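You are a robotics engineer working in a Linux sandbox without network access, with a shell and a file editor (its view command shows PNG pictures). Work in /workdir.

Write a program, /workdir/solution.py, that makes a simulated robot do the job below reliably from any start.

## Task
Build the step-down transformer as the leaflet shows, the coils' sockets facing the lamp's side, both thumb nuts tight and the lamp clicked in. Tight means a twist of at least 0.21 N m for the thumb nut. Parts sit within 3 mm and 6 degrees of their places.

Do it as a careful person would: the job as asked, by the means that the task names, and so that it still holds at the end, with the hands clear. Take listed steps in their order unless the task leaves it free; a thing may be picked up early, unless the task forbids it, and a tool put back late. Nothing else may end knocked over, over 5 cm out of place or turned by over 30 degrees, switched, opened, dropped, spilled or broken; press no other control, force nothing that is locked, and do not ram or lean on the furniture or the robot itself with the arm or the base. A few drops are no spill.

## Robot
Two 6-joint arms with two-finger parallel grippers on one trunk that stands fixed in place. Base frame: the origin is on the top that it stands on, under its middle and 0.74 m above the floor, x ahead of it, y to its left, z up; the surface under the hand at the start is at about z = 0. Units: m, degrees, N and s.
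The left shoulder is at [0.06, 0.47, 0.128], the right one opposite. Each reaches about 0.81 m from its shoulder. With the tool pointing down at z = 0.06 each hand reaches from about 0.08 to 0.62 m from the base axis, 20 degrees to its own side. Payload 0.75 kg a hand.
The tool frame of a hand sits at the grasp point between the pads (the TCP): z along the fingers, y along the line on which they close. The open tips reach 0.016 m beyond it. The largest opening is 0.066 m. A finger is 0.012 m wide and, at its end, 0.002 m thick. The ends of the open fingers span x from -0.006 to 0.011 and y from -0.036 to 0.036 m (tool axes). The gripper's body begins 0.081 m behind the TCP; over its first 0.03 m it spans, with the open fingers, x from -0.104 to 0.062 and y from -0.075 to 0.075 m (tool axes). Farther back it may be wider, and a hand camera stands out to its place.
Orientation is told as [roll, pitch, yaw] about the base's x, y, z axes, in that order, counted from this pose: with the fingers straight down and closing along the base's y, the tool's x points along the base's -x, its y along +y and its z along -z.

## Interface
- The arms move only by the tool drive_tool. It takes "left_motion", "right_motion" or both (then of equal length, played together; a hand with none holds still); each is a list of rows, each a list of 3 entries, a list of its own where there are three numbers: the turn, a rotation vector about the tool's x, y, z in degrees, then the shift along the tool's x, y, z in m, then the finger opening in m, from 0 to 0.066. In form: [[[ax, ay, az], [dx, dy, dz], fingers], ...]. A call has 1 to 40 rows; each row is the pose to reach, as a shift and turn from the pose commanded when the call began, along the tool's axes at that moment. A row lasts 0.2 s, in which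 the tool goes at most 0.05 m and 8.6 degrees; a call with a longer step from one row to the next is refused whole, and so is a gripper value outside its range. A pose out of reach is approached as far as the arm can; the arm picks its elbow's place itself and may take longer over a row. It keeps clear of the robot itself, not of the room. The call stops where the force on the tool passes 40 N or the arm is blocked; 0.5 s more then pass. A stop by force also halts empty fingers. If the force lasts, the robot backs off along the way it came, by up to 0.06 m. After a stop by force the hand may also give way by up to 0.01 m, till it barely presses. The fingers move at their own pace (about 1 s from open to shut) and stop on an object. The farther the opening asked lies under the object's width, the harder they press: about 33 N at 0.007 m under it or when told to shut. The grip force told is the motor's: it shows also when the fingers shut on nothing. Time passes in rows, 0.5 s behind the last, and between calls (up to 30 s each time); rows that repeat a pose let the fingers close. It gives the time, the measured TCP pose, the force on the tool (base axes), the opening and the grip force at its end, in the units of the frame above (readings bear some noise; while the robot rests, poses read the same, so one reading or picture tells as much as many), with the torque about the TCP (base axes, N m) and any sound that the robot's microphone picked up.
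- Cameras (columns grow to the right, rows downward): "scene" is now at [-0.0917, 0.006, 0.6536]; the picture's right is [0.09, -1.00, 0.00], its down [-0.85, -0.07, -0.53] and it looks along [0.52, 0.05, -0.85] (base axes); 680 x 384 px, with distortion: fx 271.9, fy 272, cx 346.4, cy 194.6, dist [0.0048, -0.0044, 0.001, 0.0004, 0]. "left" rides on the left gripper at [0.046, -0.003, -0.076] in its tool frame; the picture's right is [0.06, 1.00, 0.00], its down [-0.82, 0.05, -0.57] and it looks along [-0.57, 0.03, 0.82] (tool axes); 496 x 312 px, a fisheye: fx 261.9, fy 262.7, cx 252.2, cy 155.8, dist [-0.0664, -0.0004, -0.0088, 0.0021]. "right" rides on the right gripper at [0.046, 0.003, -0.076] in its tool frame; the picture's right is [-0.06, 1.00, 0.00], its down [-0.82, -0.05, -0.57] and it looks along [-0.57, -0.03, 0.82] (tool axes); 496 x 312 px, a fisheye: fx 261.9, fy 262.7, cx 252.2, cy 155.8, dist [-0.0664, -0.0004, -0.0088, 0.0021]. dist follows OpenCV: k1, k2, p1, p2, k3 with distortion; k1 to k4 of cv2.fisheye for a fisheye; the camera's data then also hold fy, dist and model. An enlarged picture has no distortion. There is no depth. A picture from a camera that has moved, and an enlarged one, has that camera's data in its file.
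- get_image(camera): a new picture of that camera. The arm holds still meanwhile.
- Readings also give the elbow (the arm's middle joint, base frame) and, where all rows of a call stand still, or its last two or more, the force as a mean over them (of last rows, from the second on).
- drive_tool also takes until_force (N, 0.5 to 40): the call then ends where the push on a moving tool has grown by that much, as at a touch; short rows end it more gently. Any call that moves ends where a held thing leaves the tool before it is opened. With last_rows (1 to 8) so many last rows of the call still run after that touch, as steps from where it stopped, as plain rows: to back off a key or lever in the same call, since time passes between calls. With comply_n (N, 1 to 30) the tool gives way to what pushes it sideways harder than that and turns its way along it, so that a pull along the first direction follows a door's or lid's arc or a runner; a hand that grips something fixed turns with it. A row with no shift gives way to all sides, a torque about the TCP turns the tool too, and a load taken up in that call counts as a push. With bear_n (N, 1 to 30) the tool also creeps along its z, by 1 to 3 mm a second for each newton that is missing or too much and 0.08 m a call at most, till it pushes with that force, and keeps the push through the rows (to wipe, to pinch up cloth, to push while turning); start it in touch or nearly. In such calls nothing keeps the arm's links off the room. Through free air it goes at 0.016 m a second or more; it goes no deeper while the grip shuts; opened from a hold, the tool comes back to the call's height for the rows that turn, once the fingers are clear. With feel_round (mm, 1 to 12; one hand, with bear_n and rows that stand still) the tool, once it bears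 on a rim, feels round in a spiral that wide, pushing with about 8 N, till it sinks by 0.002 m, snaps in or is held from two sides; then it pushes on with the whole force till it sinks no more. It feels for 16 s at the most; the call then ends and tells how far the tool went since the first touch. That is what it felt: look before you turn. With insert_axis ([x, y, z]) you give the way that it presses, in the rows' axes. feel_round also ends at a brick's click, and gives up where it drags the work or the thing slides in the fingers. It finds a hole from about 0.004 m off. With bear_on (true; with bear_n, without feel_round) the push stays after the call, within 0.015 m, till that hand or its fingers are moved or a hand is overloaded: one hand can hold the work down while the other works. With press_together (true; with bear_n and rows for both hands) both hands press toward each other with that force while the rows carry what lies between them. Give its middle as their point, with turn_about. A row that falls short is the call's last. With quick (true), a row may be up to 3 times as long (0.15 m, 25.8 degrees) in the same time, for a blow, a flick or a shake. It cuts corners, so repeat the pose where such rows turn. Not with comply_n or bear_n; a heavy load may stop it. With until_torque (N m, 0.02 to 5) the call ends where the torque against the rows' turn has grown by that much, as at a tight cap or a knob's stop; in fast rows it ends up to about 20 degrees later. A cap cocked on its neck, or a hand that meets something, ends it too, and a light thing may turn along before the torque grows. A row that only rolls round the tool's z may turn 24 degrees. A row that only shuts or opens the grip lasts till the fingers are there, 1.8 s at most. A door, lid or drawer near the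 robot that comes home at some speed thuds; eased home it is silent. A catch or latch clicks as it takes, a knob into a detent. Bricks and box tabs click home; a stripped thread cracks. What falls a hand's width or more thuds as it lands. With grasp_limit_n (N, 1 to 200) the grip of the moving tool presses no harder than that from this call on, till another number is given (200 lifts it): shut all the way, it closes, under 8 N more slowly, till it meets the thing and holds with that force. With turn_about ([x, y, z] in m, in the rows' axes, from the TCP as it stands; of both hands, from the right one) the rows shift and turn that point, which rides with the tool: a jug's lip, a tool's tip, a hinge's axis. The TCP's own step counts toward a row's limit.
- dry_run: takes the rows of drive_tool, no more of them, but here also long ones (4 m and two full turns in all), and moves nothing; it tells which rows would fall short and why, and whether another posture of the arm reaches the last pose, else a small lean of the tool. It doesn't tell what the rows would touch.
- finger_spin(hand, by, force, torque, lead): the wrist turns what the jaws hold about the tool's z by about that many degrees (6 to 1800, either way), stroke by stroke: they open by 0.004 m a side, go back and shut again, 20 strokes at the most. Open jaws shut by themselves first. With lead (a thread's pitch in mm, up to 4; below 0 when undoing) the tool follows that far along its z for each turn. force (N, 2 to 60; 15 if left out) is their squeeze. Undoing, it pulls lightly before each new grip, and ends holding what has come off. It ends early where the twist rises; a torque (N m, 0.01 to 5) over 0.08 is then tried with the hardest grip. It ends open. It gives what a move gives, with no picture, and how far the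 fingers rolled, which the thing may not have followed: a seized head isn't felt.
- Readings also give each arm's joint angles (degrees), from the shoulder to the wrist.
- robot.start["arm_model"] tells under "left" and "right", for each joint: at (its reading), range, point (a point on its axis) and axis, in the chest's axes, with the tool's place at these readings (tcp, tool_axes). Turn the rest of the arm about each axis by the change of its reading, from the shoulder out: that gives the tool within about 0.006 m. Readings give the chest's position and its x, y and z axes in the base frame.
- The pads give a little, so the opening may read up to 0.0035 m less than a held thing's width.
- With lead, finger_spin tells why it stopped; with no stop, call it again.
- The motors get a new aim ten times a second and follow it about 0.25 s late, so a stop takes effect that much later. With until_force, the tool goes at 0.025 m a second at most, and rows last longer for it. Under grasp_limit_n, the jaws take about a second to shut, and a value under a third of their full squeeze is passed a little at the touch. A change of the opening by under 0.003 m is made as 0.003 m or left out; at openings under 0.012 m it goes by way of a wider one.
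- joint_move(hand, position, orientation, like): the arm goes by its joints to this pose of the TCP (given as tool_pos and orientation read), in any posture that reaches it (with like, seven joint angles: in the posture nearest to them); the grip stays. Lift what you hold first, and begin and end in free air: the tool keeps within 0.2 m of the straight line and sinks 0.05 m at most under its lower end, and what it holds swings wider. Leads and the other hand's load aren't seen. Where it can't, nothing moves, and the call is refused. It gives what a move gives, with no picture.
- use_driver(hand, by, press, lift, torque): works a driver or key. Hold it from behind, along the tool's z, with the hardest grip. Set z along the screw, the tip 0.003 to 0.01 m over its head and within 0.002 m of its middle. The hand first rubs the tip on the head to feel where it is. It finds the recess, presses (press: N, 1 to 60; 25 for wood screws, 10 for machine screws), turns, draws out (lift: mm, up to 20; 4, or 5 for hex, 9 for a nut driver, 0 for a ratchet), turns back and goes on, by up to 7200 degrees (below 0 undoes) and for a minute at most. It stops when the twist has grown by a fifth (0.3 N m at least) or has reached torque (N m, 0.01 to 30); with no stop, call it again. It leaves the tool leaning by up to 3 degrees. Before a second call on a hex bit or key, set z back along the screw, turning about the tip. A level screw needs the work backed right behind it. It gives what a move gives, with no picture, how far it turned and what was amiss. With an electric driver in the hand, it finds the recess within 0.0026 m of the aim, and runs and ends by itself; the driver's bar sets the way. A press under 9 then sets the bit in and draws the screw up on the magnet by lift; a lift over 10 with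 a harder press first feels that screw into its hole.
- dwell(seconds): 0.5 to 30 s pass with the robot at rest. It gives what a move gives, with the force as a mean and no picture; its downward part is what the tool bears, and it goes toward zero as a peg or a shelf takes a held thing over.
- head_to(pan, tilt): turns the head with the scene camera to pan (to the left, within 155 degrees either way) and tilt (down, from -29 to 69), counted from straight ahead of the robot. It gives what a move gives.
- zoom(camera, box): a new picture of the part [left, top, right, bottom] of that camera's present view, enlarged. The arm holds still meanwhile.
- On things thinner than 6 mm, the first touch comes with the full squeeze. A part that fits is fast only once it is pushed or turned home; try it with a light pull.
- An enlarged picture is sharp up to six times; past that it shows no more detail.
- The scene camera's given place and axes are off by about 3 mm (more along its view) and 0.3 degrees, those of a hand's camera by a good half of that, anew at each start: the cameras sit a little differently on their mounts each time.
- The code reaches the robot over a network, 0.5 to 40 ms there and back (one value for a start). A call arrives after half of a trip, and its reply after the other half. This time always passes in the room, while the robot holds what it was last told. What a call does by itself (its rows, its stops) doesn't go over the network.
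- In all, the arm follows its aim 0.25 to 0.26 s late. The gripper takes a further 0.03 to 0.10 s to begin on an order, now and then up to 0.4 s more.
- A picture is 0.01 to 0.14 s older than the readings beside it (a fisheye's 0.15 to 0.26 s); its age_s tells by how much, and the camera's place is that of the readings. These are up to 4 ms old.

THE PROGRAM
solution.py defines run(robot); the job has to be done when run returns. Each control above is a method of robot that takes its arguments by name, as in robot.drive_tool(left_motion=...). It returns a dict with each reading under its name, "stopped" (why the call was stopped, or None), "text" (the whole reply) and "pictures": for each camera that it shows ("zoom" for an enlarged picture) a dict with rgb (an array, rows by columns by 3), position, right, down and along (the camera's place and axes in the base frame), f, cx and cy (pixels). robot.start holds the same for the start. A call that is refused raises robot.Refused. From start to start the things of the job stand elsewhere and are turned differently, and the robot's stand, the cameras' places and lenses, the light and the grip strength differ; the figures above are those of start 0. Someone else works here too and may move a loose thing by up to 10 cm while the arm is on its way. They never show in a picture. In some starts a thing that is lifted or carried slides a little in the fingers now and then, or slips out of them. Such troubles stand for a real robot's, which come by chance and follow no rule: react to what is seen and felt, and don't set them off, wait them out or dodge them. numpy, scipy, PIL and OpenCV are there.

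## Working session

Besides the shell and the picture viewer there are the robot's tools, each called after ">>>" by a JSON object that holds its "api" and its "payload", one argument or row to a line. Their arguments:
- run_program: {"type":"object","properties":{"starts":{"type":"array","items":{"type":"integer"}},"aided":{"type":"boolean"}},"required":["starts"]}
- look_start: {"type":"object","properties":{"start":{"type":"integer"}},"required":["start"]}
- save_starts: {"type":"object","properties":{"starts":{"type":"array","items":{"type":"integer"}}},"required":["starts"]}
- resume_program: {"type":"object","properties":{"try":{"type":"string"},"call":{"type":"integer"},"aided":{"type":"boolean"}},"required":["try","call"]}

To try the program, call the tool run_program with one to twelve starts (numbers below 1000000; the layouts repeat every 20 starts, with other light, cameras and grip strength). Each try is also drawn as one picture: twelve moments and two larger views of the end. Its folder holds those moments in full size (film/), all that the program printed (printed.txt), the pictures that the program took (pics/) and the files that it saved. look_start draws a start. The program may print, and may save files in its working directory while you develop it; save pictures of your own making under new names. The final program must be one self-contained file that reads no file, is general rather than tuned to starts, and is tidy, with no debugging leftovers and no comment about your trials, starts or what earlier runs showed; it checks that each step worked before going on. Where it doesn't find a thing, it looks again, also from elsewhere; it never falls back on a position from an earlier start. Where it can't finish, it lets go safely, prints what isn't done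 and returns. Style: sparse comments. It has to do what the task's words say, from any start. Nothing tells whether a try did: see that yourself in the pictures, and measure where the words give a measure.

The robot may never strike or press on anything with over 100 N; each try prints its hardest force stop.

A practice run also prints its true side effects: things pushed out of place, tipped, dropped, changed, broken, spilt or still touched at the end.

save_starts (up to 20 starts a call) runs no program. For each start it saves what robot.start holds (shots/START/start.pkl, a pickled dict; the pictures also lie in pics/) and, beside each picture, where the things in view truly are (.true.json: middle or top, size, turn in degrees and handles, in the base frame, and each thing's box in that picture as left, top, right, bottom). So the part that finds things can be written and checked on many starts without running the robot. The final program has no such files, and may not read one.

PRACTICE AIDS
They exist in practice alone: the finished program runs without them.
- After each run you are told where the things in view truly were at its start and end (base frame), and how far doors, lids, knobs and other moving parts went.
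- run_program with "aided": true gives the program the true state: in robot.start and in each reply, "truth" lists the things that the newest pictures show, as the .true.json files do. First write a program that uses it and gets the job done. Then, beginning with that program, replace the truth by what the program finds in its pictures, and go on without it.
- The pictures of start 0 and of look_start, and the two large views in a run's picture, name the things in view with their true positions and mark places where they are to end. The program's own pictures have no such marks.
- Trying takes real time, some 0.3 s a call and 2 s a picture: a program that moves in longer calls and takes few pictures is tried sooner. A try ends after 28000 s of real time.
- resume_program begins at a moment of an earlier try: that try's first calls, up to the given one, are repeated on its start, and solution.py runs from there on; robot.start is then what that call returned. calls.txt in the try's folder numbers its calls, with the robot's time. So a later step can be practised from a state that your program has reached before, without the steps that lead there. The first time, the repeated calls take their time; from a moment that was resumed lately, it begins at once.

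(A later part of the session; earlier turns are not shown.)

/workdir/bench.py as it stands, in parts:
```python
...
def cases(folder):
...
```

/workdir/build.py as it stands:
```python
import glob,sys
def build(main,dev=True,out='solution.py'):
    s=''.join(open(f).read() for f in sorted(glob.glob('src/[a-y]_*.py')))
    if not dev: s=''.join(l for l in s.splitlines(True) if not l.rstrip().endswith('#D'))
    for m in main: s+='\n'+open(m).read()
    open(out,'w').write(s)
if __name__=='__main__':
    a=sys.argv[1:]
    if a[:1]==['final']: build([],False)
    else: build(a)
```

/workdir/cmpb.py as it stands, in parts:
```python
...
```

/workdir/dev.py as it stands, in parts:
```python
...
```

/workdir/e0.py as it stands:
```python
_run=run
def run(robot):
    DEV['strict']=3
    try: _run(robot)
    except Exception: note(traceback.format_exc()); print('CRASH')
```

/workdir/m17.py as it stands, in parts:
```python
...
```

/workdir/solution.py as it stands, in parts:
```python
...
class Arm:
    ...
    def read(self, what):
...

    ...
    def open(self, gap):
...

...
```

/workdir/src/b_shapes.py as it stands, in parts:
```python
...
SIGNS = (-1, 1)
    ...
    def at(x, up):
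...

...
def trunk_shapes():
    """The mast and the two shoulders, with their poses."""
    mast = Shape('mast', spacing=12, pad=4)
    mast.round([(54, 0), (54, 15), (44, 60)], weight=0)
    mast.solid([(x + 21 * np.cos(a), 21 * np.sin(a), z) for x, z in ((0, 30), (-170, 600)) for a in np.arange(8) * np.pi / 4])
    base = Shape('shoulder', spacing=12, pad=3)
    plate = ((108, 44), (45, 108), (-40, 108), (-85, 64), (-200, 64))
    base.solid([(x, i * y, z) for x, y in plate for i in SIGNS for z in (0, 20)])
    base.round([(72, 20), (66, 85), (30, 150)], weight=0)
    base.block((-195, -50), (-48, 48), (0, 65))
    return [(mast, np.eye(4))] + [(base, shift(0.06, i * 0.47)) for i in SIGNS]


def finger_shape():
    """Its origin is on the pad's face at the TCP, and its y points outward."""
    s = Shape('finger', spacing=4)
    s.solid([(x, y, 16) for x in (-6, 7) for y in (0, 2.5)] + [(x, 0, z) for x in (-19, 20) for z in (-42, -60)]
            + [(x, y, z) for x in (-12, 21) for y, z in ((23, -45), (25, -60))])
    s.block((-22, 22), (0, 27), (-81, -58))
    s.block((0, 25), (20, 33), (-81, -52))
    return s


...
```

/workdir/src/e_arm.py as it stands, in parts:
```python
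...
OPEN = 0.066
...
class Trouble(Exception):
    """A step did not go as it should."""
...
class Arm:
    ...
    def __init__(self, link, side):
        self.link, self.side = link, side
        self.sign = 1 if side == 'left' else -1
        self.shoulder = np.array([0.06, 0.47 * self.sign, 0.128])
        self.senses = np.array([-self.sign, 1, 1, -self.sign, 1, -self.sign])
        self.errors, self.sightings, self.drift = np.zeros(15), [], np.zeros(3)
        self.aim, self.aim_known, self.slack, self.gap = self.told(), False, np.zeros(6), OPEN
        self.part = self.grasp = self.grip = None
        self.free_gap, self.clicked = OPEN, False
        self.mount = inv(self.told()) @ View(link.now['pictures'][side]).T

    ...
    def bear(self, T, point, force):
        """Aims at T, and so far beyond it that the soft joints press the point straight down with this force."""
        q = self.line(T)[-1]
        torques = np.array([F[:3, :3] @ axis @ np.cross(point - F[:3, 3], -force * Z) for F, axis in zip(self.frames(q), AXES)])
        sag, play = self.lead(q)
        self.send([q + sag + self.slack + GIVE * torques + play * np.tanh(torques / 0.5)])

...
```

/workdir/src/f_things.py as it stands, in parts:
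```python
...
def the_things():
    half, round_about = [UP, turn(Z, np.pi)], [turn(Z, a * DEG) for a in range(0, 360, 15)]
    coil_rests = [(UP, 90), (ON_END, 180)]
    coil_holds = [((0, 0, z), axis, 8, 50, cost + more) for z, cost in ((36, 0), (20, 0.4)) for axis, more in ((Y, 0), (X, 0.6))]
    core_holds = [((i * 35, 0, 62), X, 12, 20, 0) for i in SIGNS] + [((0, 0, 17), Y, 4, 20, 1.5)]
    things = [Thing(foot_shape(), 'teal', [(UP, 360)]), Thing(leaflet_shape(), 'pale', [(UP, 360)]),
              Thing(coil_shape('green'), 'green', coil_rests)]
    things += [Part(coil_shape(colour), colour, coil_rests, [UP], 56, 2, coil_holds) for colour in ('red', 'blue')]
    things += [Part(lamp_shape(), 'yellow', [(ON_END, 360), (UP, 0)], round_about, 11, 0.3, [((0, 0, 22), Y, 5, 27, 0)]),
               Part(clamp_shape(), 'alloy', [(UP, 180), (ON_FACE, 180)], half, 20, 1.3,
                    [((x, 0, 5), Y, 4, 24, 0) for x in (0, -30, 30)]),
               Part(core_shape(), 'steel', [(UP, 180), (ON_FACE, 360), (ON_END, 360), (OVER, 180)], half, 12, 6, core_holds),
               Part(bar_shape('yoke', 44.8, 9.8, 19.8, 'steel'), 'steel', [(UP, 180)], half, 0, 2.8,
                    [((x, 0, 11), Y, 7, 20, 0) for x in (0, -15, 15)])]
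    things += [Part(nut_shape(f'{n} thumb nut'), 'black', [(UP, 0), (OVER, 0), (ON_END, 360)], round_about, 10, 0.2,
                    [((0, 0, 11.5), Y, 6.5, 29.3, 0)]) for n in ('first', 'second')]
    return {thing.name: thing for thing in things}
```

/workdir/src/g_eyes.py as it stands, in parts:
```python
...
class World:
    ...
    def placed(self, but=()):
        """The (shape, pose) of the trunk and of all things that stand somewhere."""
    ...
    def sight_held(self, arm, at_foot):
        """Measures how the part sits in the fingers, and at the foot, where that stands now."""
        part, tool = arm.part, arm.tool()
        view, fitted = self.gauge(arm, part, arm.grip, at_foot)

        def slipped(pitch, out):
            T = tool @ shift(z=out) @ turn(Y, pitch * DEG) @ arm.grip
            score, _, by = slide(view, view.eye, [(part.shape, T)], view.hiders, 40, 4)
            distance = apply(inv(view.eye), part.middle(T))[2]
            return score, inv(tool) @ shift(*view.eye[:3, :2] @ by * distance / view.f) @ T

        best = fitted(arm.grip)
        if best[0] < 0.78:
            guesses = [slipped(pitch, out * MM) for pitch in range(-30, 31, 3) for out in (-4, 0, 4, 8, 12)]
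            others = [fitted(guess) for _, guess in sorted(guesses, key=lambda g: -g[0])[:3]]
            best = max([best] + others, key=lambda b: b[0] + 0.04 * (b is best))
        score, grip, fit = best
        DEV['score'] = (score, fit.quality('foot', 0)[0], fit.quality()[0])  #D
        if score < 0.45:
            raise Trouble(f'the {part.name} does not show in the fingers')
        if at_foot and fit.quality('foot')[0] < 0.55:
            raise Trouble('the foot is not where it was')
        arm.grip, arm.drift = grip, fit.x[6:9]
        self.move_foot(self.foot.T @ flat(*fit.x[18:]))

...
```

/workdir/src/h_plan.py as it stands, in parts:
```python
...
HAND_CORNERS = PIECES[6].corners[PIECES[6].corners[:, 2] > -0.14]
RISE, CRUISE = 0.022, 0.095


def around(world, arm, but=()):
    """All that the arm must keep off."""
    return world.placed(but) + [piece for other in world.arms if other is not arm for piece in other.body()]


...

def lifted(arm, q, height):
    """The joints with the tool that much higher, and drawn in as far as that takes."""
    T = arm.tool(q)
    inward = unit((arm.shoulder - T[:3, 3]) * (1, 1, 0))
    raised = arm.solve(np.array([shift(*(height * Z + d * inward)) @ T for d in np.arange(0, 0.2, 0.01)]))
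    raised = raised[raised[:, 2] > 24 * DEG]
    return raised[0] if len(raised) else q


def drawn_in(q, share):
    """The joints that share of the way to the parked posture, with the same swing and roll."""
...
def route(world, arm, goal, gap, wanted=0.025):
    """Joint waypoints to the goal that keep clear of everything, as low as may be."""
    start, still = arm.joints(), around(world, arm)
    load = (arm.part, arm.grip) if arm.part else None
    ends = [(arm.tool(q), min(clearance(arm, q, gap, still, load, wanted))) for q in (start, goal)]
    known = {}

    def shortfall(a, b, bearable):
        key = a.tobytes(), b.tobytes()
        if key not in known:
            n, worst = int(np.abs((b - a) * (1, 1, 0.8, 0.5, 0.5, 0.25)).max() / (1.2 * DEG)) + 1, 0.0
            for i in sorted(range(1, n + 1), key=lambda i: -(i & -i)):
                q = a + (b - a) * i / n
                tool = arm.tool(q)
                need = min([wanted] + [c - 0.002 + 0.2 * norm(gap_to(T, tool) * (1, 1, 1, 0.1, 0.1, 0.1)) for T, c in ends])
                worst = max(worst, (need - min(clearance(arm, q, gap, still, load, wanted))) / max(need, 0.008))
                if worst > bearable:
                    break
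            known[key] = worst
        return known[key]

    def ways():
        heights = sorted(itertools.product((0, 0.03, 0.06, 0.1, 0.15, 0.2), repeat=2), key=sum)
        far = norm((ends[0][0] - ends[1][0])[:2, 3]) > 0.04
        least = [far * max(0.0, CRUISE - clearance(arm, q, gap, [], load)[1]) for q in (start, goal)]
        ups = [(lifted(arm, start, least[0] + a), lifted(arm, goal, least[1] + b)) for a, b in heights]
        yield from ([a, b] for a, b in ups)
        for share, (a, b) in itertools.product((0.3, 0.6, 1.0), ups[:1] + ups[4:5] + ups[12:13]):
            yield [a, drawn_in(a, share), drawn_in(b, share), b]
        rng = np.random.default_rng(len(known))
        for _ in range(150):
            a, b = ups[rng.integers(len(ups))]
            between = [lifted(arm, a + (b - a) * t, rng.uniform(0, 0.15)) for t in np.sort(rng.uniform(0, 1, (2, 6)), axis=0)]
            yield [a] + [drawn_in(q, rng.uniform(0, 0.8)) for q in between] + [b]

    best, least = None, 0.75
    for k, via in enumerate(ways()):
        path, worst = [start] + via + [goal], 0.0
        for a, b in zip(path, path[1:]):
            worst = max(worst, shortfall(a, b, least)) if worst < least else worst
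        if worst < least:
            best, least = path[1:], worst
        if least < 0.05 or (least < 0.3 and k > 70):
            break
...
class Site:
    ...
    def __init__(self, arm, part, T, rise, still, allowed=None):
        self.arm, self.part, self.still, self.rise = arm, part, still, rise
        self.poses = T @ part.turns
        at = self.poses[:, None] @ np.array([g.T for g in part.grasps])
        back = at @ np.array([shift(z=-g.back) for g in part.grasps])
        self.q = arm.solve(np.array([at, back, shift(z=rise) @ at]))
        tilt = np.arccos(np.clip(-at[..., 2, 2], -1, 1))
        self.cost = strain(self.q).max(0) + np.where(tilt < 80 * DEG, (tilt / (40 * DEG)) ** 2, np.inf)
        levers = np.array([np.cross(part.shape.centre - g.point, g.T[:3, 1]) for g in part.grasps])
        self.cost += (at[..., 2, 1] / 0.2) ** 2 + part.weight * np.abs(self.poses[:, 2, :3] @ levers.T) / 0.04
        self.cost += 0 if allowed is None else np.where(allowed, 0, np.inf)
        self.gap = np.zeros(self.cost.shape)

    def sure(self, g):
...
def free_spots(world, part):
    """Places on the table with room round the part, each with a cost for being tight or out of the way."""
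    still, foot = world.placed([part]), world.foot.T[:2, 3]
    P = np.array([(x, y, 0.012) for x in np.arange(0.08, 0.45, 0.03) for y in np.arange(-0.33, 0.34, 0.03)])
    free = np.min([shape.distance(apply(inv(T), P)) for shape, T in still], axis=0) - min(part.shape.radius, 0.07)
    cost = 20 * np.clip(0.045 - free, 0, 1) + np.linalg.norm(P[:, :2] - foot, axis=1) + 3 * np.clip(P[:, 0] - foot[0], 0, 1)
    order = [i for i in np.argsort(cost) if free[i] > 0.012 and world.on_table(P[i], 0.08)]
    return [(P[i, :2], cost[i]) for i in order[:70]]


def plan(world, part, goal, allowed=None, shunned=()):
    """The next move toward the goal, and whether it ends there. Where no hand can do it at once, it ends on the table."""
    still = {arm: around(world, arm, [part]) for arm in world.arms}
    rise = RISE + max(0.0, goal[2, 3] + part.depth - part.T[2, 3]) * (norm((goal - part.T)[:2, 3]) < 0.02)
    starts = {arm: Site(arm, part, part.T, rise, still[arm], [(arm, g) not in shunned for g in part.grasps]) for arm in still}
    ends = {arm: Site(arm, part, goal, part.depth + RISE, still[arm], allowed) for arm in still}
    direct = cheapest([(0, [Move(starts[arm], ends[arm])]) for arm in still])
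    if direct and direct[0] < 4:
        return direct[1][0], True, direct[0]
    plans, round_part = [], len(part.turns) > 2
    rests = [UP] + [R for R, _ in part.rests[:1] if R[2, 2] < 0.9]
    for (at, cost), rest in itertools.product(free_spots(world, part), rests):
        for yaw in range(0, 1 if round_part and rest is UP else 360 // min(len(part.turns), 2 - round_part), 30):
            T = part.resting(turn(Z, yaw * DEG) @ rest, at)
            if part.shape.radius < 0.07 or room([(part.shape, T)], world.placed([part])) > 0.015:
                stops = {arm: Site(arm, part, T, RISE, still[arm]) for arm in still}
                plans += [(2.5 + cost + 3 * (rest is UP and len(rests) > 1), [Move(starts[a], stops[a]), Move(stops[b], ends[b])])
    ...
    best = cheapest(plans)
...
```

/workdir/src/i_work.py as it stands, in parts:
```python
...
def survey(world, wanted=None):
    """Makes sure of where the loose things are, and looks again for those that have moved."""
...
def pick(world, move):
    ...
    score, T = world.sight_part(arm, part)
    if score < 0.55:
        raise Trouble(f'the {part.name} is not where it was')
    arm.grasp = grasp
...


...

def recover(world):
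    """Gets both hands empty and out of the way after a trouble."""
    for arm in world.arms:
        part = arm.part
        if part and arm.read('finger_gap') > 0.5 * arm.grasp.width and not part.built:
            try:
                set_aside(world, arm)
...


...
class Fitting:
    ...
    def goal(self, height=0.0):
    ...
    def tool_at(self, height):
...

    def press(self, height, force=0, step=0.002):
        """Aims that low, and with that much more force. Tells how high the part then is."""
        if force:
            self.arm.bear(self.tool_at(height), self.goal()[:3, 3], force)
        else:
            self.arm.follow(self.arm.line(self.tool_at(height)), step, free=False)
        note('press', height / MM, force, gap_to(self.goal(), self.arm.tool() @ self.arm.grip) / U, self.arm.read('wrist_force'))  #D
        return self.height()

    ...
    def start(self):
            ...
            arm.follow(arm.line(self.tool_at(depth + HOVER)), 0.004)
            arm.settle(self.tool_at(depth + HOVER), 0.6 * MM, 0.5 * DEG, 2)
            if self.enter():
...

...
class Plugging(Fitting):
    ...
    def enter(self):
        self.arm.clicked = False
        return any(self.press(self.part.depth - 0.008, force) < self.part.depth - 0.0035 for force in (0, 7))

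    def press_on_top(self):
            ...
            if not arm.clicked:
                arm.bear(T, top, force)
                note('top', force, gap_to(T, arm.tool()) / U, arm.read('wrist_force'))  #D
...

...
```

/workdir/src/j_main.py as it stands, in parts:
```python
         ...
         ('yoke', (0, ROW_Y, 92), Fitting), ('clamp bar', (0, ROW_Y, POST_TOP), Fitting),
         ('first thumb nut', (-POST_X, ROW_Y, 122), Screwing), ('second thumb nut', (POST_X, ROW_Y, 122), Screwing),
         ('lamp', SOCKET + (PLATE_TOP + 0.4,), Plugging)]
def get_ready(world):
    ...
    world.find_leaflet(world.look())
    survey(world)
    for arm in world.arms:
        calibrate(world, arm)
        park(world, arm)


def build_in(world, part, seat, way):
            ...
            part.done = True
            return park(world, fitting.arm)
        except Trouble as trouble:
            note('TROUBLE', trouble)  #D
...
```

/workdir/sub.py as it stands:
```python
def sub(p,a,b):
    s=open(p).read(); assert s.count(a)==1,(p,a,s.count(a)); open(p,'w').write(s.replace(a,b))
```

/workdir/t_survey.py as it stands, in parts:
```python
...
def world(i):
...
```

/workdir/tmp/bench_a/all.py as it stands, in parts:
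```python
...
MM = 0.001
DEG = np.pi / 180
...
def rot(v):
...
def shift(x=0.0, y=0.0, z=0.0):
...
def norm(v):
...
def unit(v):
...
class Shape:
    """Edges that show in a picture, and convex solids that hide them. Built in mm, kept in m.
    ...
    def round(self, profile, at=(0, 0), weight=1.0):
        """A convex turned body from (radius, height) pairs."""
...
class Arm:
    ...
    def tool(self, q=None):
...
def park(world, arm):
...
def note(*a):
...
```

View /workdir/tmp/m.png

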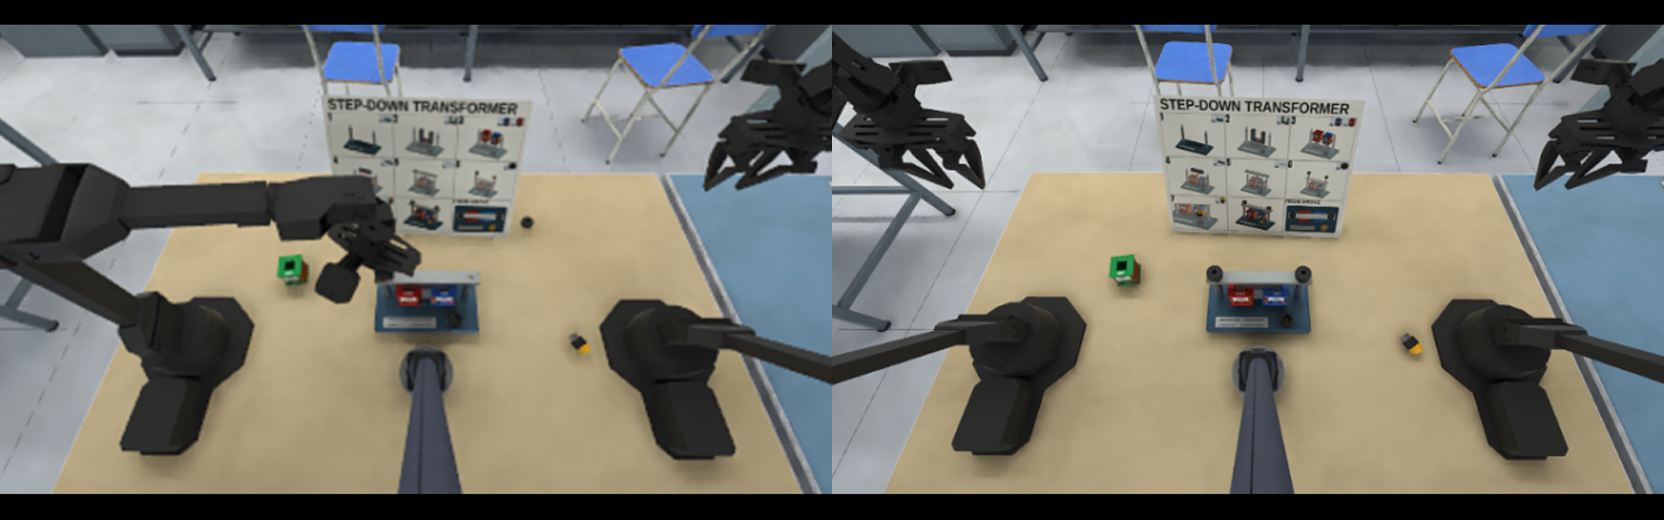

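```bash
cd /workdir && python3 - <<'E'
from sub import sub
sub('src/h_plan.py','''def lifted(arm, q, height):
    """The joints with the tool that much higher, and drawn in as far as that takes."""
    T = arm.tool(q)
''','''def lifted(arm, q, height, aside=(0, 0)):
    """The joints with the tool that much higher, and drawn in as far as that takes."""
    T = shift(*aside) @ arm.tool(q)
''')
sub('src/h_plan.py','''    known = {}

''','''    known, floor = {}, min(0.007, ends[0][1], ends[1][1]) - 0.004

''')
sub('src/h_plan.py','''/ max(need, 0.008))''','''/ max(need - floor, 0.004))''')
sub('src/h_plan.py','''        for _ in range(150):
            a, b = ups[rng.integers(len(ups))]
            between = [lifted(arm, a + (b - a) * t, rng.uniform(0, 0.15)) for t in np.sort(rng.uniform(0, 1, (2, 6)), axis=0)]
            yield [a] + [drawn_in(q, rng.uniform(0, 0.8)) for q in between] + [b]
''','''        ups = [[lifted(arm, q, low + rng.uniform(0, 0.08), rng.normal(0, 0.02, 2)) for _ in range(16)] for q, low in zip((start, goal), least)]
        ups = [sorted(options, key=lambda a: shortfall(q, a, 1.0))[:4] for q, options in zip((start, goal), ups)]
        for _ in range(150):
            a, b = (options[rng.integers(4)] for options in ups)
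            shares = np.sort(rng.uniform(0, 1, (rng.integers(3), 6)), axis=0)
            yield [a] + [drawn_in(lifted(arm, a + (b - a) * t, rng.uniform(0, 0.15)), rng.uniform(0, 0.8)) for t in shares] + [b]
''')
sub('src/h_plan.py','best, least = None, 0.75','best, least = None, 1.0')
sub('src/h_plan.py','k > 70','k > 80')
E
./py m17.py | grep -v "^\[ *[-0-9]* *\.*[0-9]* *[0-9.]*\] \[" | head -12
```

```text
   # route 81 0.09 6.34 20.17
[[  22.24    4.74   96.58   14.02   82.02   86.8 ]
 [  72.41   -4.22   87.24  -10.42   99.51    5.2 ]
 [  85.23  -12.07  119.31  -16.02   70.08 -102.07]
 [  83.     -1.26  131.45  -20.27   47.52  -96.38]] 1.1187090873718262
['6 2 leaflet', '8 2 leaflet', '11 2 leaflet', '14 2 leaflet', '19 2 leaflet', '23 2 leaflet', '28 2 leaflet', '30 0 arm']
['30 0 arm', '27 2 leaflet', '30 0 arm', '30 0 arm', '30 0 arm', '30 0 arm', '30 0 arm', '30 0 arm']
['30 0 arm', '30 0 arm', '30 0 arm', '30 0 arm', '30 0 arm', '30 0 arm', '30 0 arm', '30 0 arm']
['30 0 arm', '30 0 arm', '30 0 arm', '30 0 arm', '24 0 clamp bar', '25 0 clamp bar', '21 2 clamp bar', '20 2 clamp bar']
['6 2 leaflet', '6 2 leaflet', '6 2 leaflet', '10 2 leaflet', '27 2 leaflet'] ['6 2 leaflet', '10 2 leaflet', '15 2 leaflet', '30 2 leaflet', '30 0 arm', '30 0 arm']
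[ 0.33  0.   -0.  ] [ 0.36 -0.26  0.04]
```

```bash
cd /workdir && python3 - <<'E'
from sub import sub
sub('src/b_shapes.py',"mast = Shape('mast', spacing=12, pad=4)","mast = Shape('mast', spacing=12, pad=8)")
sub('src/b_shapes.py','''def finger_shape():''','''def guard_shapes():
    """The domes over the shoulders that the robot keeps its hands out of, with their poses."""
    dome = Shape('guard', spacing=30)
    dome.round([(131 * np.cos(a * DEG), 131 * np.sin(a * DEG)) for a in (0, 15, 30, 45, 60, 80)], weight=0)
    return [(dome, shift(0.06, i * 0.47)) for i in SIGNS]


def finger_shape():''')
sub('src/h_plan.py','''RISE, CRUISE = 0.022, 0.095
''','''RISE, CRUISE = 0.022, 0.095
GUARDS = guard_shapes()
''')
sub('src/h_plan.py','return world.placed(but) + [piece','return world.placed(but) + GUARDS + [piece')
sub('src/h_plan.py','still, foot = world.placed([part]), world','still, foot = world.placed([part]) + GUARDS, world')
sub('src/h_plan.py','''        self.gap = np.zeros(self.cost.shape)
''','''        for T in arm.mishaps:
            alike = np.abs((at[..., :3, 1:3] * T[:3, 1:3]).sum(-2)).min(-1) > np.cos(20 * DEG)
            self.cost += 1.5 * alike * (np.linalg.norm(at[..., :3, 3] - T[:3, 3], axis=-1) < 0.09)
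        self.gap = np.zeros(self.cost.shape)
''')
sub('src/h_plan.py','def plan(world, part, goal, allowed=None, shunned=()):','def plan(world, part, goal, allowed=None):')
sub('src/h_plan.py',', still[arm], [(arm, g) not in shunned for g in part.grasps]) for',', still[arm]) for')
sub('src/e_arm.py',"self.free_gap, self.clicked = OPEN, False","self.free_gap, self.clicked, self.mishaps = OPEN, False, []")
sub('src/e_arm.py','''press the point straight down with this force."""''','''press the point with this force."""''')
sub('src/e_arm.py','-force * Z)','force)')
sub('src/i_work.py','arm.bear(T, top, force)','arm.bear(T, top, -force * Z)')
sub('src/i_work.py','''    def press(self, height, force=0, step=0.002):
        """Aims that low, and with that much more force. Tells how high the part then is."""
        if force:
            self.arm.bear(self.tool_at(height), self.goal()[:3, 3], force)''','''    def press(self, height, force=0, step=0.002, sideways=np.zeros(3)):
        """Aims that low, and with that much more force. Tells how high the part then is."""
        if force:
            self.arm.bear(self.tool_at(height), self.goal()[:3, 3], sideways - force * Z)''')
sub('src/i_work.py',"note('press', height / MM, force, ","note('press', height / MM, force, sideways, ")
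sub('src/i_work.py','''        self.arm.clicked = False
        return any(self.press(self.part.depth - 0.008, force) < self.part.depth - 0.0035 for force in (0, 7))
''','''        """Sets the plug lightly on the socket's mouth, and pushes it to each side in turn till it slips in."""
        self.arm.clicked, mouth = False, self.part.depth - 0.002
        self.press(mouth)
        inward = unit((self.tool_at(0) - self.arm.tool())[:3, 3] * (1, 1, 0))
        pushes = [size * rot(Z * a * DEG) @ inward for size, a in ((2, 0), (5, 0), (5, 120), (5, 240))]
        return any(self.press(mouth, 6, sideways=push) < mouth - 0.002 for push in pushes)
''')
sub('src/i_work.py','0.6 * MM, 0.5 * DEG, 2)','0.6 * MM, 0.5 * DEG, 3)')
sub('src/i_work.py','''    if score < 0.55:
        raise Trouble(f'the {part.name} is not where it was')''','''    if score < 0.45:
        raise Trouble(f'the {part.name} is not where it was')''')
sub('src/f_things.py',"for n in ('first', 'second')]","for n in ('left', 'right')]")
sub('src/j_main.py',"('first thumb nut'","('left thumb nut'")
sub('src/j_main.py',"('second thumb nut'","('right thumb nut'")
sub('src/j_main.py','''            recover(world)
            if part.done:
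                return
''','''            for arm in world.arms:
                arm.mishaps.append(arm.tool())
            recover(world)
''')
sub('src/j_main.py','''    survey(world)
    for arm''','''    survey(world)
    nuts = [world.things[f'{side} thumb nut'] for side in ('left', 'right')]
    if all(nut.T is not None for nut in nuts) and nuts[0].T[1, 3] < nuts[1].T[1, 3]:
        nuts[0].T, nuts[0].score, nuts[1].T, nuts[1].score = nuts[1].T, nuts[1].score, nuts[0].T, nuts[0].score
    for arm''')
E
cat t_plan.py
```

```text
from t_survey import *
src=open('z_dev.py').read(); exec(src[src.index('def describe'):src.index('_call=')],dev.__dict__)
HOME={'core':shift(0,.015,.016),'red coil':shift(-.035,.015,.036),'blue coil':shift(.035,.015,.036),'yoke':shift(0,.015,.092),'clamp bar':shift(0,.015,.112),'first thumb nut':shift(-.082,.015,.122),'second thumb nut':shift(.082,.015,.122),'lamp':shift(.06,-.037,.0164)}
def setup(i):
    r,w=world(i); tr=r.truth; nuts=sorted([t for t in tr if t['name']=='thumb nut'],key=lambda t:-t['centre'][1])
    for t in tr:
        n=NAMES.get(t['name'],t['name']); T=true_T(t)
        if n=='thumb nut': n=('first' if t is nuts[0] else 'second')+' thumb nut'
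        if n=='lamp': T=T@w.things[n].rests[0][0]
        if n=='leaflet': T=T@shift(y=-0.095)
        w.things[n].T=T
    if w.foot.T is None: w.foot.T=flat(.295,.05,-np.pi/2); w.things['leaflet'].T=flat(.48,0.02,-np.pi/2)
    return r,w
if __name__=='__main__':
  v='-v' in sys.argv
  if not v: dev.note=lambda *a:None
  for i in [int(a) for a in sys.argv[1:] if a!='-v']:
    r,w=setup(i); line=f'{i:2d}'; t0=time.time()
    for n,H in HOME.items():
        p=w.things[n]; allowed=[g.T[2,2]<-0.999 for g in p.grasps] if 'nut' in n else None; line+=f' | {n[:3]}'
        for k in range(3):
            try: m,final,c=plan(w,p,w.foot.T@H,allowed)
            except Trouble as e: line+=' FAIL'; break
            if v: print(n,final,'%.1f'%c,dev.describe(m))
            g=p.grasps[m.g]; tl=[np.degrees(np.arccos(np.clip(-(s.choice(m.g)[0]@g.T)[2,2],-1,1))) for s in(m.start,m.end)]
            line+=f' {m.arm.side[0].upper()}{c:.1f}'+('/%.0f'%max(tl) if max(tl)>1 else ''); p.T=m.end.choice(m.g)[0]
            if final: break
        p.T=w.foot.T@H
    print(line,'%.0fs'%(time.time()-t0),flush=True)
```

```bash
cd /workdir && python3 - <<'E'
from sub import sub
sub('src/j_main.py','''            return park(world, fitting.arm)
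''','''            park(world, fitting.arm)
''')
sub('src/j_main.py','''            recover(world)
    raise''','''            recover(world)
        if part.done:
            return
    raise''')
E
sed -i "s/'first thumb nut'/'left thumb nut'/; s/'second thumb nut'/'right thumb nut'/; s/('first' if/('left' if/; s/else 'second')/else 'right')/; s/src.index('_call=')/src.index('def record')/" t_plan.py; sed -i "s/first thumb/left thumb/g; s/second thumb/right thumb/g" t_survey.py; (./py t_plan.py 0 1 2 3 4 5 6 7 8 9 > tmp/p1.txt 2>&1 & ./py t_plan.py 10 11 12 13 14 15 16 17 18 19 > tmp/p2.txt 2>&1; wait); cat tmp/p1.txt tmp/p2.txt
```

```text
 0 | cor L1.4/15 | red L0.0 | blu R0.2 | yok R0.5/15 | cla L0.0 | lef L0.0 | rig R0.0 | lam L3.3/60 2s
 1 | cor L1.4/15 | red L0.0 | blu R0.4/15 | yok L0.5/15 | cla L0.0 | lef L0.1 | rig R1.2 | lam R2.7/45 2s
 2 | cor R1.4/15 | red L0.6/15 | blu R0.0 | yok R0.5 | cla L1.1/30 | lef R2.7 L0.0 | rig R0.0 | lam R3.1/60 2s
 3 | cor L1.4/15 | red L3.5 L0.0 | blu R0.3/15 | yok L0.6/15 | cla L0.0 | lef R2.6 L0.0 | rig R0.0 | lam R2.7/45 8s
 4 | cor L1.7/15 | red R3.2/15 R0.2 | blu R0.0 | yok R0.1 | cla L1.1/30 | lef R2.7 L0.0 | rig R0.0 | lam R2.7/45 8s
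 5 | cor L1.4/15 | red R0.3/15 | blu R0.0 | yok R0.1 | cla L0.0 | lef R2.6 L0.0 | rig R0.0 | lam R2.7/45 2s
 6 | cor L1.4/15 | red L0.0 | blu R0.0 | yok R0.1 | cla L0.4/15 | lef R3.6/15 L0.0 | rig R0.0 | lam R6.6/15 R2.9/45 11s
 7 | cor L1.4/15 | red L0.0 | blu R0.2 | yok L0.1 | cla L0.0 | lef R2.6 L0.0 | rig R0.0 | lam R5.4 L2.7/45 9s
 8 | cor L1.4/15 | red L0.0 | blu R0.8/15 | yok L0.1 | cla L0.0 | lef R2.8 L0.0 | rig R0.0 | lam L6.5/15 L2.7/45 10s
 9 | cor L1.4/15 | red L0.0 | blu R0.2 | yok R0.5/15 | cla L0.1 | lef R2.6 L0.0 | rig R0.0 | lam R2.7/45 2s
10 | cor L1.4/15 | red L0.1 | blu L0.2 | yok L0.1 | cla L0.0 | lef R2.6 L0.0 | rig R0.0 | lam R5.6 R2.9/45 12s
11 | cor L1.4/15 | red L0.0 | blu L0.2 | yok R0.5/15 | cla L0.0 | lef R2.6 L0.0 | rig R0.0 | lam R3.1/60 2s
12 | cor L1.5/15 | red L0.3/15 | blu R0.0 | yok R0.1 | cla R0.3/15 | lef R2.7 L0.0 | rig R0.0 | lam R2.8/45 2s
13 | cor L1.4/15 | red R1.2/15 | blu R0.2 | yok R0.5/15 | cla L0.0 | lef L0.0 | rig R0.0 | lam L3.8/60 2s
14 | cor R1.4/15 | red L0.8/15 | blu R0.0 | yok R0.1 | cla L1.1/30 | lef R2.7 L0.0 | rig R0.0 | lam R2.7/45 2s
15 | cor L1.4/15 | red L0.0 | blu R0.0 | yok R0.1 | cla L0.0 | lef R2.7 L0.0 | rig R0.0 | lam L5.4 L2.7/45 13s
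16 | cor L1.4/15 | red L0.0 | blu R0.4/15 | yok L0.1 | cla L0.3/15 | lef R2.7 L0.0 | rig R1.2 | lam L5.4 L2.7/45 11s
17 | cor R1.4/15 | red L0.6/15 | blu R0.0 | yok R0.3 | cla L1.1/30 | lef R2.7 L0.0 | rig R0.0 | lam R2.8/45 2s
18 | cor L1.4/15 | red L0.0 | blu R0.3/15 | yok R0.5/15 | cla L0.0 | lef R2.7 L0.0 | rig R0.0 | lam L4.1/45 11s
19 | cor L1.4/15 | red L0.0 | blu R0.3/15 | yok R0.5/15 | cla L0.0 | lef R2.6 L0.0 | rig R0.0 | lam R4.4/60 10s
```

```bash
cd /workdir && sed -i "s/DEV\['strict'\]=3/DEV['strict']=9/" e0.py && python3 build.py z_dev.py e0.py && python3 -c "import ast;ast.parse(open('solution.py').read())"
```

```text
(no output)
```

>>> {"api": "run_program", "payload": {
  "starts": [3,6,7,8,9,10,11,12,13,14,15,16],
  "aided": true
}}

```text
start 3: the program ran to its end; ended at 697 s after 468 calls; force stops 0; side effects: none; picture: runs/026_start3/film.png
truly, at the start (base frame, m): horseshoe core middle [0.319, 0.232, 0.038], turned -174.0 degrees; red coil middle [0.123, 0.332, 0.025], turned -158.0 degrees; blue coil middle [0.231, -0.153, 0.025], turned 152.0 degrees; core yoke middle [0.451, 0.139, 0.01], turned 117.0 degrees; clamp bar middle [0.11, 0.155, 0.005], turned 45.0 degrees; thumb nut middle [0.376, -0.171, 0.009], turned 48.0 degrees; thumb nut middle [0.371, -0.302, 0.009], turned 10.0 degrees; plug-in lamp middle [0.402, -0.11, 0.014], turned -39.0 degrees; transformer foot middle [0.345, 0.05, 0.066], turned -90.0 degrees; leaflet middle [0.615, 0.116, 0.133], turned -90.0 degrees; green coil middle [0.42, 0.35, 0.025], turned -82.0 degrees
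truly, at the end (base frame, m): horseshoe core middle [0.36, 0.05, 0.054], turned 90.0 degrees; red coil middle [0.361, 0.085, 0.061], turned -90.0 degrees; blue coil middle [0.361, 0.015, 0.061], turned -90.0 degrees; core yoke middle [0.36, 0.051, 0.102], turned -90.0 degrees; clamp bar middle [0.359, 0.05, 0.117], turned -90.0 degrees; thumb nut middle [0.36, 0.132, 0.131], turned -24.0 degrees; thumb nut middle [0.36, -0.032, 0.131], turned 101.0 degrees; plug-in lamp middle [0.308, -0.01, 0.038], turned -176.0 degrees; green coil middle [0.42, 0.35, 0.025], turned -82.0 degrees

start 6: the program ran to its end; ended at 723 s after 438 calls; force stops 0; side effects: none; picture: runs/026_start6/film.png
truly, at the start (base frame, m): horseshoe core middle [0.068, 0.193, 0.038], turned -67.0 degrees; red coil middle [-0.024, 0.127, 0.025], turned -1.0 degrees; blue coil middle [0.243, -0.262, 0.025], turned -14.0 degrees; core yoke middle [0.071, -0.186, 0.01], turned 126.0 degrees; clamp bar middle [0.244, 0.103, 0.005], turned -86.0 degrees; thumb nut middle [0.139, -0.285, 0.009], turned 151.0 degrees; thumb nut middle [0.365, -0.252, 0.009], turned -82.0 degrees; plug-in lamp middle [0.062, -0.312, 0.014], turned -146.0 degrees; leaflet middle [0.429, 0.005, 0.133], turned -92.0 degrees; transformer foot middle [0.145, 0.0, 0.066], turned -90.0 degrees; green coil middle [0.22, 0.3, 0.025], turned -82.0 degrees
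truly, at the end (base frame, m): horseshoe core middle [0.16, 0.0, 0.054], turned 90.0 degrees; red coil middle [0.16, 0.035, 0.061], turned -90.0 degrees; blue coil middle [0.161, -0.035, 0.061], turned -90.0 degrees; core yoke middle [0.16, -0.001, 0.102], turned -90.0 degrees; clamp bar middle [0.16, 0.0, 0.117], turned -90.0 degrees; thumb nut middle [0.16, -0.082, 0.131], turned -55.0 degrees; thumb nut middle [0.16, 0.082, 0.131], turned 60.0 degrees; plug-in lamp middle [0.108, -0.06, 0.038], turned -110.0 degrees; green coil middle [0.22, 0.3, 0.025], turned -82.0 degrees

start 7: the program ran to its end; ended at 693 s after 437 calls; force stops 0; side effects: none; picture: runs/026_start7/film.png
truly, at the start (base frame, m): horseshoe core middle [0.415, 0.069, 0.038], turned -151.0 degrees; red coil middle [0.172, 0.077, 0.025], turned 165.0 degrees; blue coil middle [0.385, -0.342, 0.025], turned -40.0 degrees; core yoke middle [0.136, -0.029, 0.01], turned -169.0 degrees; clamp bar middle [0.182, 0.264, 0.005], turned -46.0 degrees; thumb nut middle [0.535, -0.206, 0.009], turned -110.0 degrees; thumb nut middle [0.37, -0.188, 0.009], turned -13.0 degrees; plug-in lamp middle [0.258, -0.174, 0.014], turned 62.0 degrees; transformer foot middle [0.295, 0.05, 0.066], turned -90.0 degrees; leaflet middle [0.578, 0.096, 0.133], turned -91.0 degrees; green coil middle [0.37, 0.35, 0.025], turned -82.0 degrees
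truly, at the end (base frame, m): horseshoe core middle [0.31, 0.049, 0.054], turned 90.0 degrees; red coil middle [0.311, 0.084, 0.061], turned -90.0 degrees; blue coil middle [0.311, 0.014, 0.061], turned -90.0 degrees; core yoke middle [0.31, 0.05, 0.102], turned -90.0 degrees; clamp bar middle [0.311, 0.05, 0.117], turned -90.0 degrees; thumb nut middle [0.31, -0.032, 0.131], turned 171.0 degrees; thumb nut middle [0.31, 0.132, 0.131], turned 87.0 degrees; plug-in lamp middle [0.258, -0.01, 0.038], turned 123.0 degrees; green coil middle [0.37, 0.35, 0.025], turned -82.0 degrees

start 8: the program ran to its end; ended at 722 s after 461 calls; force stops 0; side effects: none; picture: runs/026_start8/film.png
truly, at the start (base frame, m): horseshoe core middle [0.333, 0.294, 0.038], turned -66.0 degrees; red coil middle [0.449, 0.212, 0.025], turned -111.0 degrees; blue coil middle [0.201, -0.314, 0.025], turned -133.0 degrees; core yoke middle [0.119, -0.037, 0.01], turned -143.0 degrees; clamp bar middle [0.141, 0.28, 0.005], turned 87.0 degrees; thumb nut middle [0.462, -0.053, 0.009], turned -26.0 degrees; thumb nut middle [0.365, -0.259, 0.009], turned -76.0 degrees; plug-in lamp middle [0.452, 0.057, 0.014], turned -105.0 degrees; transformer foot middle [0.345, 0.05, 0.066], turned -90.0 degrees; green coil middle [0.42, 0.35, 0.025], turned -82.0 degrees; leaflet middle [0.621, 0.052, 0.133], turned -90.0 degrees
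truly, at the end (base frame, m): horseshoe core middle [0.36, 0.05, 0.054], turned -90.0 degrees; red coil middle [0.361, 0.085, 0.061], turned -90.0 degrees; blue coil middle [0.361, 0.015, 0.061], turned -90.0 degrees; core yoke middle [0.36, 0.05, 0.102], turned -90.0 degrees; clamp bar middle [0.36, 0.05, 0.117], turned -90.0 degrees; thumb nut middle [0.36, 0.132, 0.131], turned -140.0 degrees; thumb nut middle [0.36, -0.032, 0.131], turned 44.0 degrees; plug-in lamp middle [0.308, -0.01, 0.038], turned 168.0 degrees; green coil middle [0.42, 0.35, 0.025], turned -82.0 degrees

start 9: the program ran to its end; ended at 710 s after 451 calls; force stops 0; side effects: none; picture: runs/026_start9/film.png
truly, at the start (base frame, m): horseshoe core middle [0.303, 0.217, 0.038], turned -155.0 degrees; red coil middle [0.125, 0.165, 0.025], turned 43.0 degrees; blue coil middle [0.163, -0.105, 0.025], turned 22.0 degrees; core yoke middle [0.256, -0.167, 0.01], turned -27.0 degrees; clamp bar middle [0.187, 0.325, 0.005], turned -171.0 degrees; thumb nut middle [0.264, -0.349, 0.009], turned 176.0 degrees; thumb nut middle [0.426, -0.1, 0.009], turned -126.0 degrees; plug-in lamp middle [0.525, -0.201, 0.014], turned -111.0 degrees; transformer foot middle [0.295, 0.05, 0.066], turned -90.0 degrees; green coil middle [0.37, 0.35, 0.025], turned -82.0 degrees; leaflet middle [0.556, 0.165, 0.133], turned -90.0 degrees
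truly, at the end (base frame, m): horseshoe core middle [0.31, 0.05, 0.054], turned 90.0 degrees; red coil middle [0.31, 0.085, 0.061], turned -90.0 degrees; blue coil middle [0.311, 0.015, 0.061], turned -90.0 degrees; core yoke middle [0.311, 0.05, 0.102], turned 90.0 degrees; clamp bar middle [0.31, 0.051, 0.117], turned -90.0 degrees; thumb nut middle [0.31, -0.032, 0.131], turned -36.0 degrees; thumb nut middle [0.31, 0.132, 0.131], turned -25.0 degrees; plug-in lamp middle [0.258, -0.01, 0.038], turned 170.0 degrees; green coil middle [0.37, 0.35, 0.025], turned -82.0 degrees

start 10: the program ran to its end; ended at 717 s after 463 calls; force stops 0; side effects: none; picture: runs/026_start10/film.png
truly, at the start (base frame, m): horseshoe core middle [0.145, 0.073, 0.038], turned -87.0 degrees; red coil middle [0.291, 0.264, 0.025], turned 123.0 degrees; blue coil middle [0.141, -0.068, 0.025], turned 97.0 degrees; core yoke middle [0.36, 0.12, 0.01], turned 58.0 degrees; clamp bar middle [0.046, 0.247, 0.005], turned 77.0 degrees; thumb nut middle [0.228, -0.269, 0.009], turned 124.0 degrees; thumb nut middle [0.395, -0.218, 0.009], turned 71.0 degrees; plug-in lamp middle [0.262, -0.157, 0.014], turned -127.0 degrees; green coil middle [0.32, 0.35, 0.025], turned -82.0 degrees; leaflet middle [0.529, 0.068, 0.133], turned -90.0 degrees; transformer foot middle [0.245, 0.05, 0.066], turned -90.0 degrees
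truly, at the end (base frame, m): horseshoe core middle [0.26, 0.05, 0.054], turned -90.0 degrees; red coil middle [0.26, 0.085, 0.061], turned -90.0 degrees; blue coil middle [0.26, 0.015, 0.061], turned -90.0 degrees; core yoke middle [0.261, 0.049, 0.102], turned 90.0 degrees; clamp bar middle [0.261, 0.049, 0.117], turned 90.0 degrees; thumb nut middle [0.26, -0.032, 0.131], turned -91.0 degrees; thumb nut middle [0.26, 0.132, 0.131], turned -79.0 degrees; plug-in lamp middle [0.208, -0.01, 0.038], turned -127.0 degrees; green coil middle [0.32, 0.35, 0.025], turned -82.0 degrees

start 11: the program ran to its end; ended at 137 s after 117 calls; force stops 0; side effects: none; picture: runs/026_start11/film.png
truly, at the start (base frame, m): horseshoe core middle [0.214, 0.06, 0.038], turned -160.0 degrees; red coil middle [0.387, 0.231, 0.025], turned 98.0 degrees; blue coil middle [0.164, -0.077, 0.025], turned 146.0 degrees; core yoke middle [0.398, -0.276, 0.01], turned 16.0 degrees; clamp bar middle [0.1, 0.273, 0.005], turned -134.0 degrees; thumb nut middle [0.444, -0.082, 0.009], turned -160.0 degrees; thumb nut middle [0.163, -0.166, 0.009], turned 96.0 degrees; plug-in lamp middle [0.381, -0.101, 0.014], turned -16.0 degrees; transformer foot middle [0.345, 0.05, 0.066], turned -90.0 degrees; leaflet middle [0.628, 0.012, 0.133], turned -88.0 degrees; green coil middle [0.42, 0.35, 0.025], turned -82.0 degrees
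truly, at the end (base frame, m): horseshoe core middle [0.132, 0.122, 0.01], turned -140.0 degrees; red coil middle [0.387, 0.231, 0.025], turned 98.0 degrees; blue coil middle [0.164, -0.077, 0.025], turned 146.0 degrees; core yoke middle [0.398, -0.276, 0.01], turned 16.0 degrees; clamp bar middle [0.1, 0.273, 0.005], turned -134.0 degrees; thumb nut middle [0.444, -0.082, 0.009], turned -160.0 degrees; thumb nut middle [0.163, -0.166, 0.009], turned 96.0 degrees; plug-in lamp middle [0.381, -0.101, 0.014], turned -16.0 degrees; green coil middle [0.42, 0.35, 0.025], turned -82.0 degrees
Stopped: no hand can bring the core to its place.
Not done: core, red coil, blue coil, yoke, clamp bar, left thumb nut, right thumb nut, lamp.

start 12: the program ran to its end; ended at 734 s after 487 calls; force stops 0; side effects: none; picture: runs/026_start12/film.png
truly, at the start (base frame, m): horseshoe core middle [0.278, 0.245, 0.038], turned 60.0 degrees; red coil middle [0.41, 0.149, 0.025], turned 116.0 degrees; blue coil middle [0.195, -0.092, 0.025], turned -30.0 degrees; core yoke middle [0.296, -0.236, 0.01], turned -23.0 degrees; clamp bar middle [0.149, 0.15, 0.005], turned 80.0 degrees; thumb nut middle [0.434, -0.232, 0.009], turned -18.0 degrees; thumb nut middle [0.377, -0.234, 0.009], turned -87.0 degrees; plug-in lamp middle [0.244, 0.078, 0.014], turned -132.0 degrees; transformer foot middle [0.345, -0.05, 0.066], turned -90.0 degrees; green coil middle [0.42, 0.25, 0.025], turned -82.0 degrees; leaflet middle [0.606, -0.063, 0.133], turned -87.0 degrees
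truly, at the end (base frame, m): horseshoe core middle [0.36, -0.05, 0.054], turned 90.0 degrees; red coil middle [0.36, -0.015, 0.061], turned -90.0 degrees; blue coil middle [0.36, -0.085, 0.061], turned -90.0 degrees; core yoke middle [0.359, -0.05, 0.102], turned -90.0 degrees; clamp bar middle [0.36, -0.049, 0.117], turned 90.0 degrees; thumb nut middle [0.36, 0.032, 0.131], turned -101.0 degrees; thumb nut middle [0.36, -0.132, 0.131], turned 35.0 degrees; plug-in lamp middle [0.308, -0.11, 0.038], turned -178.0 degrees; green coil middle [0.42, 0.25, 0.025], turned -82.0 degrees

start 13: the program ran to its end; ended at 617 s after 406 calls; force stops 0; side effects: none; picture: runs/026_start13/film.png
truly, at the start (base frame, m): horseshoe core middle [0.301, 0.26, 0.038], turned -43.0 degrees; red coil middle [0.415, -0.069, 0.025], turned 114.0 degrees; blue coil middle [0.438, -0.227, 0.025], turned -125.0 degrees; core yoke middle [0.256, -0.135, 0.01], turned 41.0 degrees; clamp bar middle [0.171, 0.281, 0.005], turned 57.0 degrees; thumb nut middle [0.083, -0.027, 0.009], turned 143.0 degrees; thumb nut middle [0.24, -0.345, 0.009], turned -77.0 degrees; plug-in lamp middle [0.168, 0.139, 0.014], turned -147.0 degrees; transformer foot middle [0.295, 0.05, 0.066], turned -90.0 degrees; leaflet middle [0.576, 0.064, 0.133], turned -91.0 degrees; green coil middle [0.37, 0.35, 0.025], turned -82.0 degrees
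truly, at the end (base frame, m): horseshoe core middle [0.31, 0.05, 0.054], turned -90.0 degrees; red coil middle [0.311, 0.086, 0.061], turned -90.0 degrees; blue coil middle [0.311, 0.015, 0.061], turned -90.0 degrees; core yoke middle [0.311, 0.051, 0.102], turned 90.0 degrees; clamp bar middle [0.311, 0.049, 0.117], turned 90.0 degrees; thumb nut middle [0.31, 0.132, 0.131], turned -119.0 degrees; thumb nut middle [0.31, -0.032, 0.131], turned 73.0 degrees; plug-in lamp middle [0.258, -0.01, 0.038], turned 178.0 degrees; green coil middle [0.37, 0.35, 0.025], turned -82.0 degrees

start 14: the program ran to its end; ended at 653 s after 427 calls; force stops 0; side effects: none; picture: runs/026_start14/film.png
truly, at the start (base frame, m): horseshoe core middle [0.22, -0.01, 0.038], turned -52.0 degrees; red coil middle [0.355, 0.13, 0.025], turned 24.0 degrees; blue coil middle [0.473, -0.158, 0.025], turned 96.0 degrees; core yoke middle [0.412, -0.326, 0.01], turned 138.0 degrees; clamp bar middle [0.233, 0.259, 0.005], turned 114.0 degrees; thumb nut middle [0.263, -0.241, 0.009], turned -175.0 degrees; thumb nut middle [0.494, -0.374, 0.009], turned -66.0 degrees; plug-in lamp middle [0.209, -0.132, 0.014], turned 139.0 degrees; transformer foot middle [0.345, -0.05, 0.066], turned -90.0 degrees; green coil middle [0.42, 0.25, 0.025], turned -82.0 degrees; leaflet middle [0.616, -0.013, 0.133], turned -90.0 degrees
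truly, at the end (base frame, m): horseshoe core middle [0.36, -0.05, 0.054], turned 90.0 degrees; red coil middle [0.36, -0.015, 0.061], turned -90.0 degrees; blue coil middle [0.361, -0.085, 0.061], turned -90.0 degrees; core yoke middle [0.36, -0.049, 0.102], turned 90.0 degrees; clamp bar middle [0.36, -0.051, 0.117], turned -90.0 degrees; thumb nut middle [0.36, 0.032, 0.131], turned 121.0 degrees; thumb nut middle [0.36, -0.132, 0.131], turned -136.0 degrees; plug-in lamp middle [0.308, -0.11, 0.038], turned -176.0 degrees; green coil middle [0.42, 0.25, 0.025], turned -82.0 degrees

start 15: the program ran to its end; ended at 712 s after 475 calls; force stops 0; side effects: none; picture: runs/026_start15/film.png
truly, at the start (base frame, m): horseshoe core middle [0.407, 0.087, 0.038], turned 91.0 degrees; red coil middle [0.369, 0.225, 0.025], turned 97.0 degrees; blue coil middle [0.355, -0.251, 0.025], turned -119.0 degrees; core yoke middle [0.262, -0.325, 0.01], turned 90.0 degrees; clamp bar middle [0.209, 0.272, 0.005], turned -137.0 degrees; thumb nut middle [0.274, -0.215, 0.009], turned 16.0 degrees; thumb nut middle [0.161, -0.117, 0.009], turned 170.0 degrees; plug-in lamp middle [0.146, 0.027, 0.014], turned 5.0 degrees; transformer foot middle [0.295, 0.0, 0.066], turned -90.0 degrees; green coil middle [0.37, 0.3, 0.025], turned -82.0 degrees; leaflet middle [0.572, 0.053, 0.133], turned -92.0 degrees
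truly, at the end (base frame, m): horseshoe core middle [0.31, 0.0, 0.054], turned 90.0 degrees; red coil middle [0.311, 0.035, 0.061], turned -90.0 degrees; blue coil middle [0.311, -0.035, 0.061], turned -90.0 degrees; core yoke middle [0.309, 0.0, 0.102], turned 90.0 degrees; clamp bar middle [0.311, -0.001, 0.117], turned 90.0 degrees; thumb nut middle [0.31, -0.082, 0.131], turned 148.0 degrees; thumb nut middle [0.31, 0.082, 0.131], turned 102.0 degrees; plug-in lamp middle [0.258, -0.06, 0.038], turned -168.0 degrees; green coil middle [0.37, 0.3, 0.025], turned -82.0 degrees

start 16: the program ran to its end; ended at 711 s after 463 calls; force stops 0; side effects: none; picture: runs/026_start16/film.png
truly, at the start (base frame, m): horseshoe core middle [0.294, 0.31, 0.038], turned -166.0 degrees; red coil middle [0.424, 0.249, 0.025], turned -104.0 degrees; blue coil middle [0.392, -0.16, 0.025], turned 120.0 degrees; core yoke middle [0.091, 0.071, 0.01], turned -85.0 degrees; clamp bar middle [0.087, 0.292, 0.005], turned -157.0 degrees; thumb nut middle [0.311, -0.122, 0.009], turned 120.0 degrees; thumb nut middle [0.326, -0.328, 0.009], turned 168.0 degrees; plug-in lamp middle [0.161, 0.039, 0.014], turned 101.0 degrees; transformer foot middle [0.295, 0.1, 0.066], turned -90.0 degrees; leaflet middle [0.577, 0.108, 0.133], turned -91.0 degrees; green coil middle [0.37, 0.4, 0.025], turned -82.0 degrees
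truly, at the end (base frame, m): horseshoe core middle [0.311, 0.1, 0.054], turned 90.0 degrees; red coil middle [0.311, 0.135, 0.061], turned -90.0 degrees; blue coil middle [0.311, 0.065, 0.061], turned -90.0 degrees; core yoke middle [0.311, 0.1, 0.102], turned 90.0 degrees; clamp bar middle [0.31, 0.099, 0.117], turned 90.0 degrees; thumb nut middle [0.31, 0.182, 0.131], turned -1.0 degrees; thumb nut middle [0.31, 0.018, 0.131], turned -61.0 degrees; plug-in lamp middle [0.258, 0.04, 0.038], turned -156.0 degrees; green coil middle [0.37, 0.4, 0.025], turned -82.0 degrees
```

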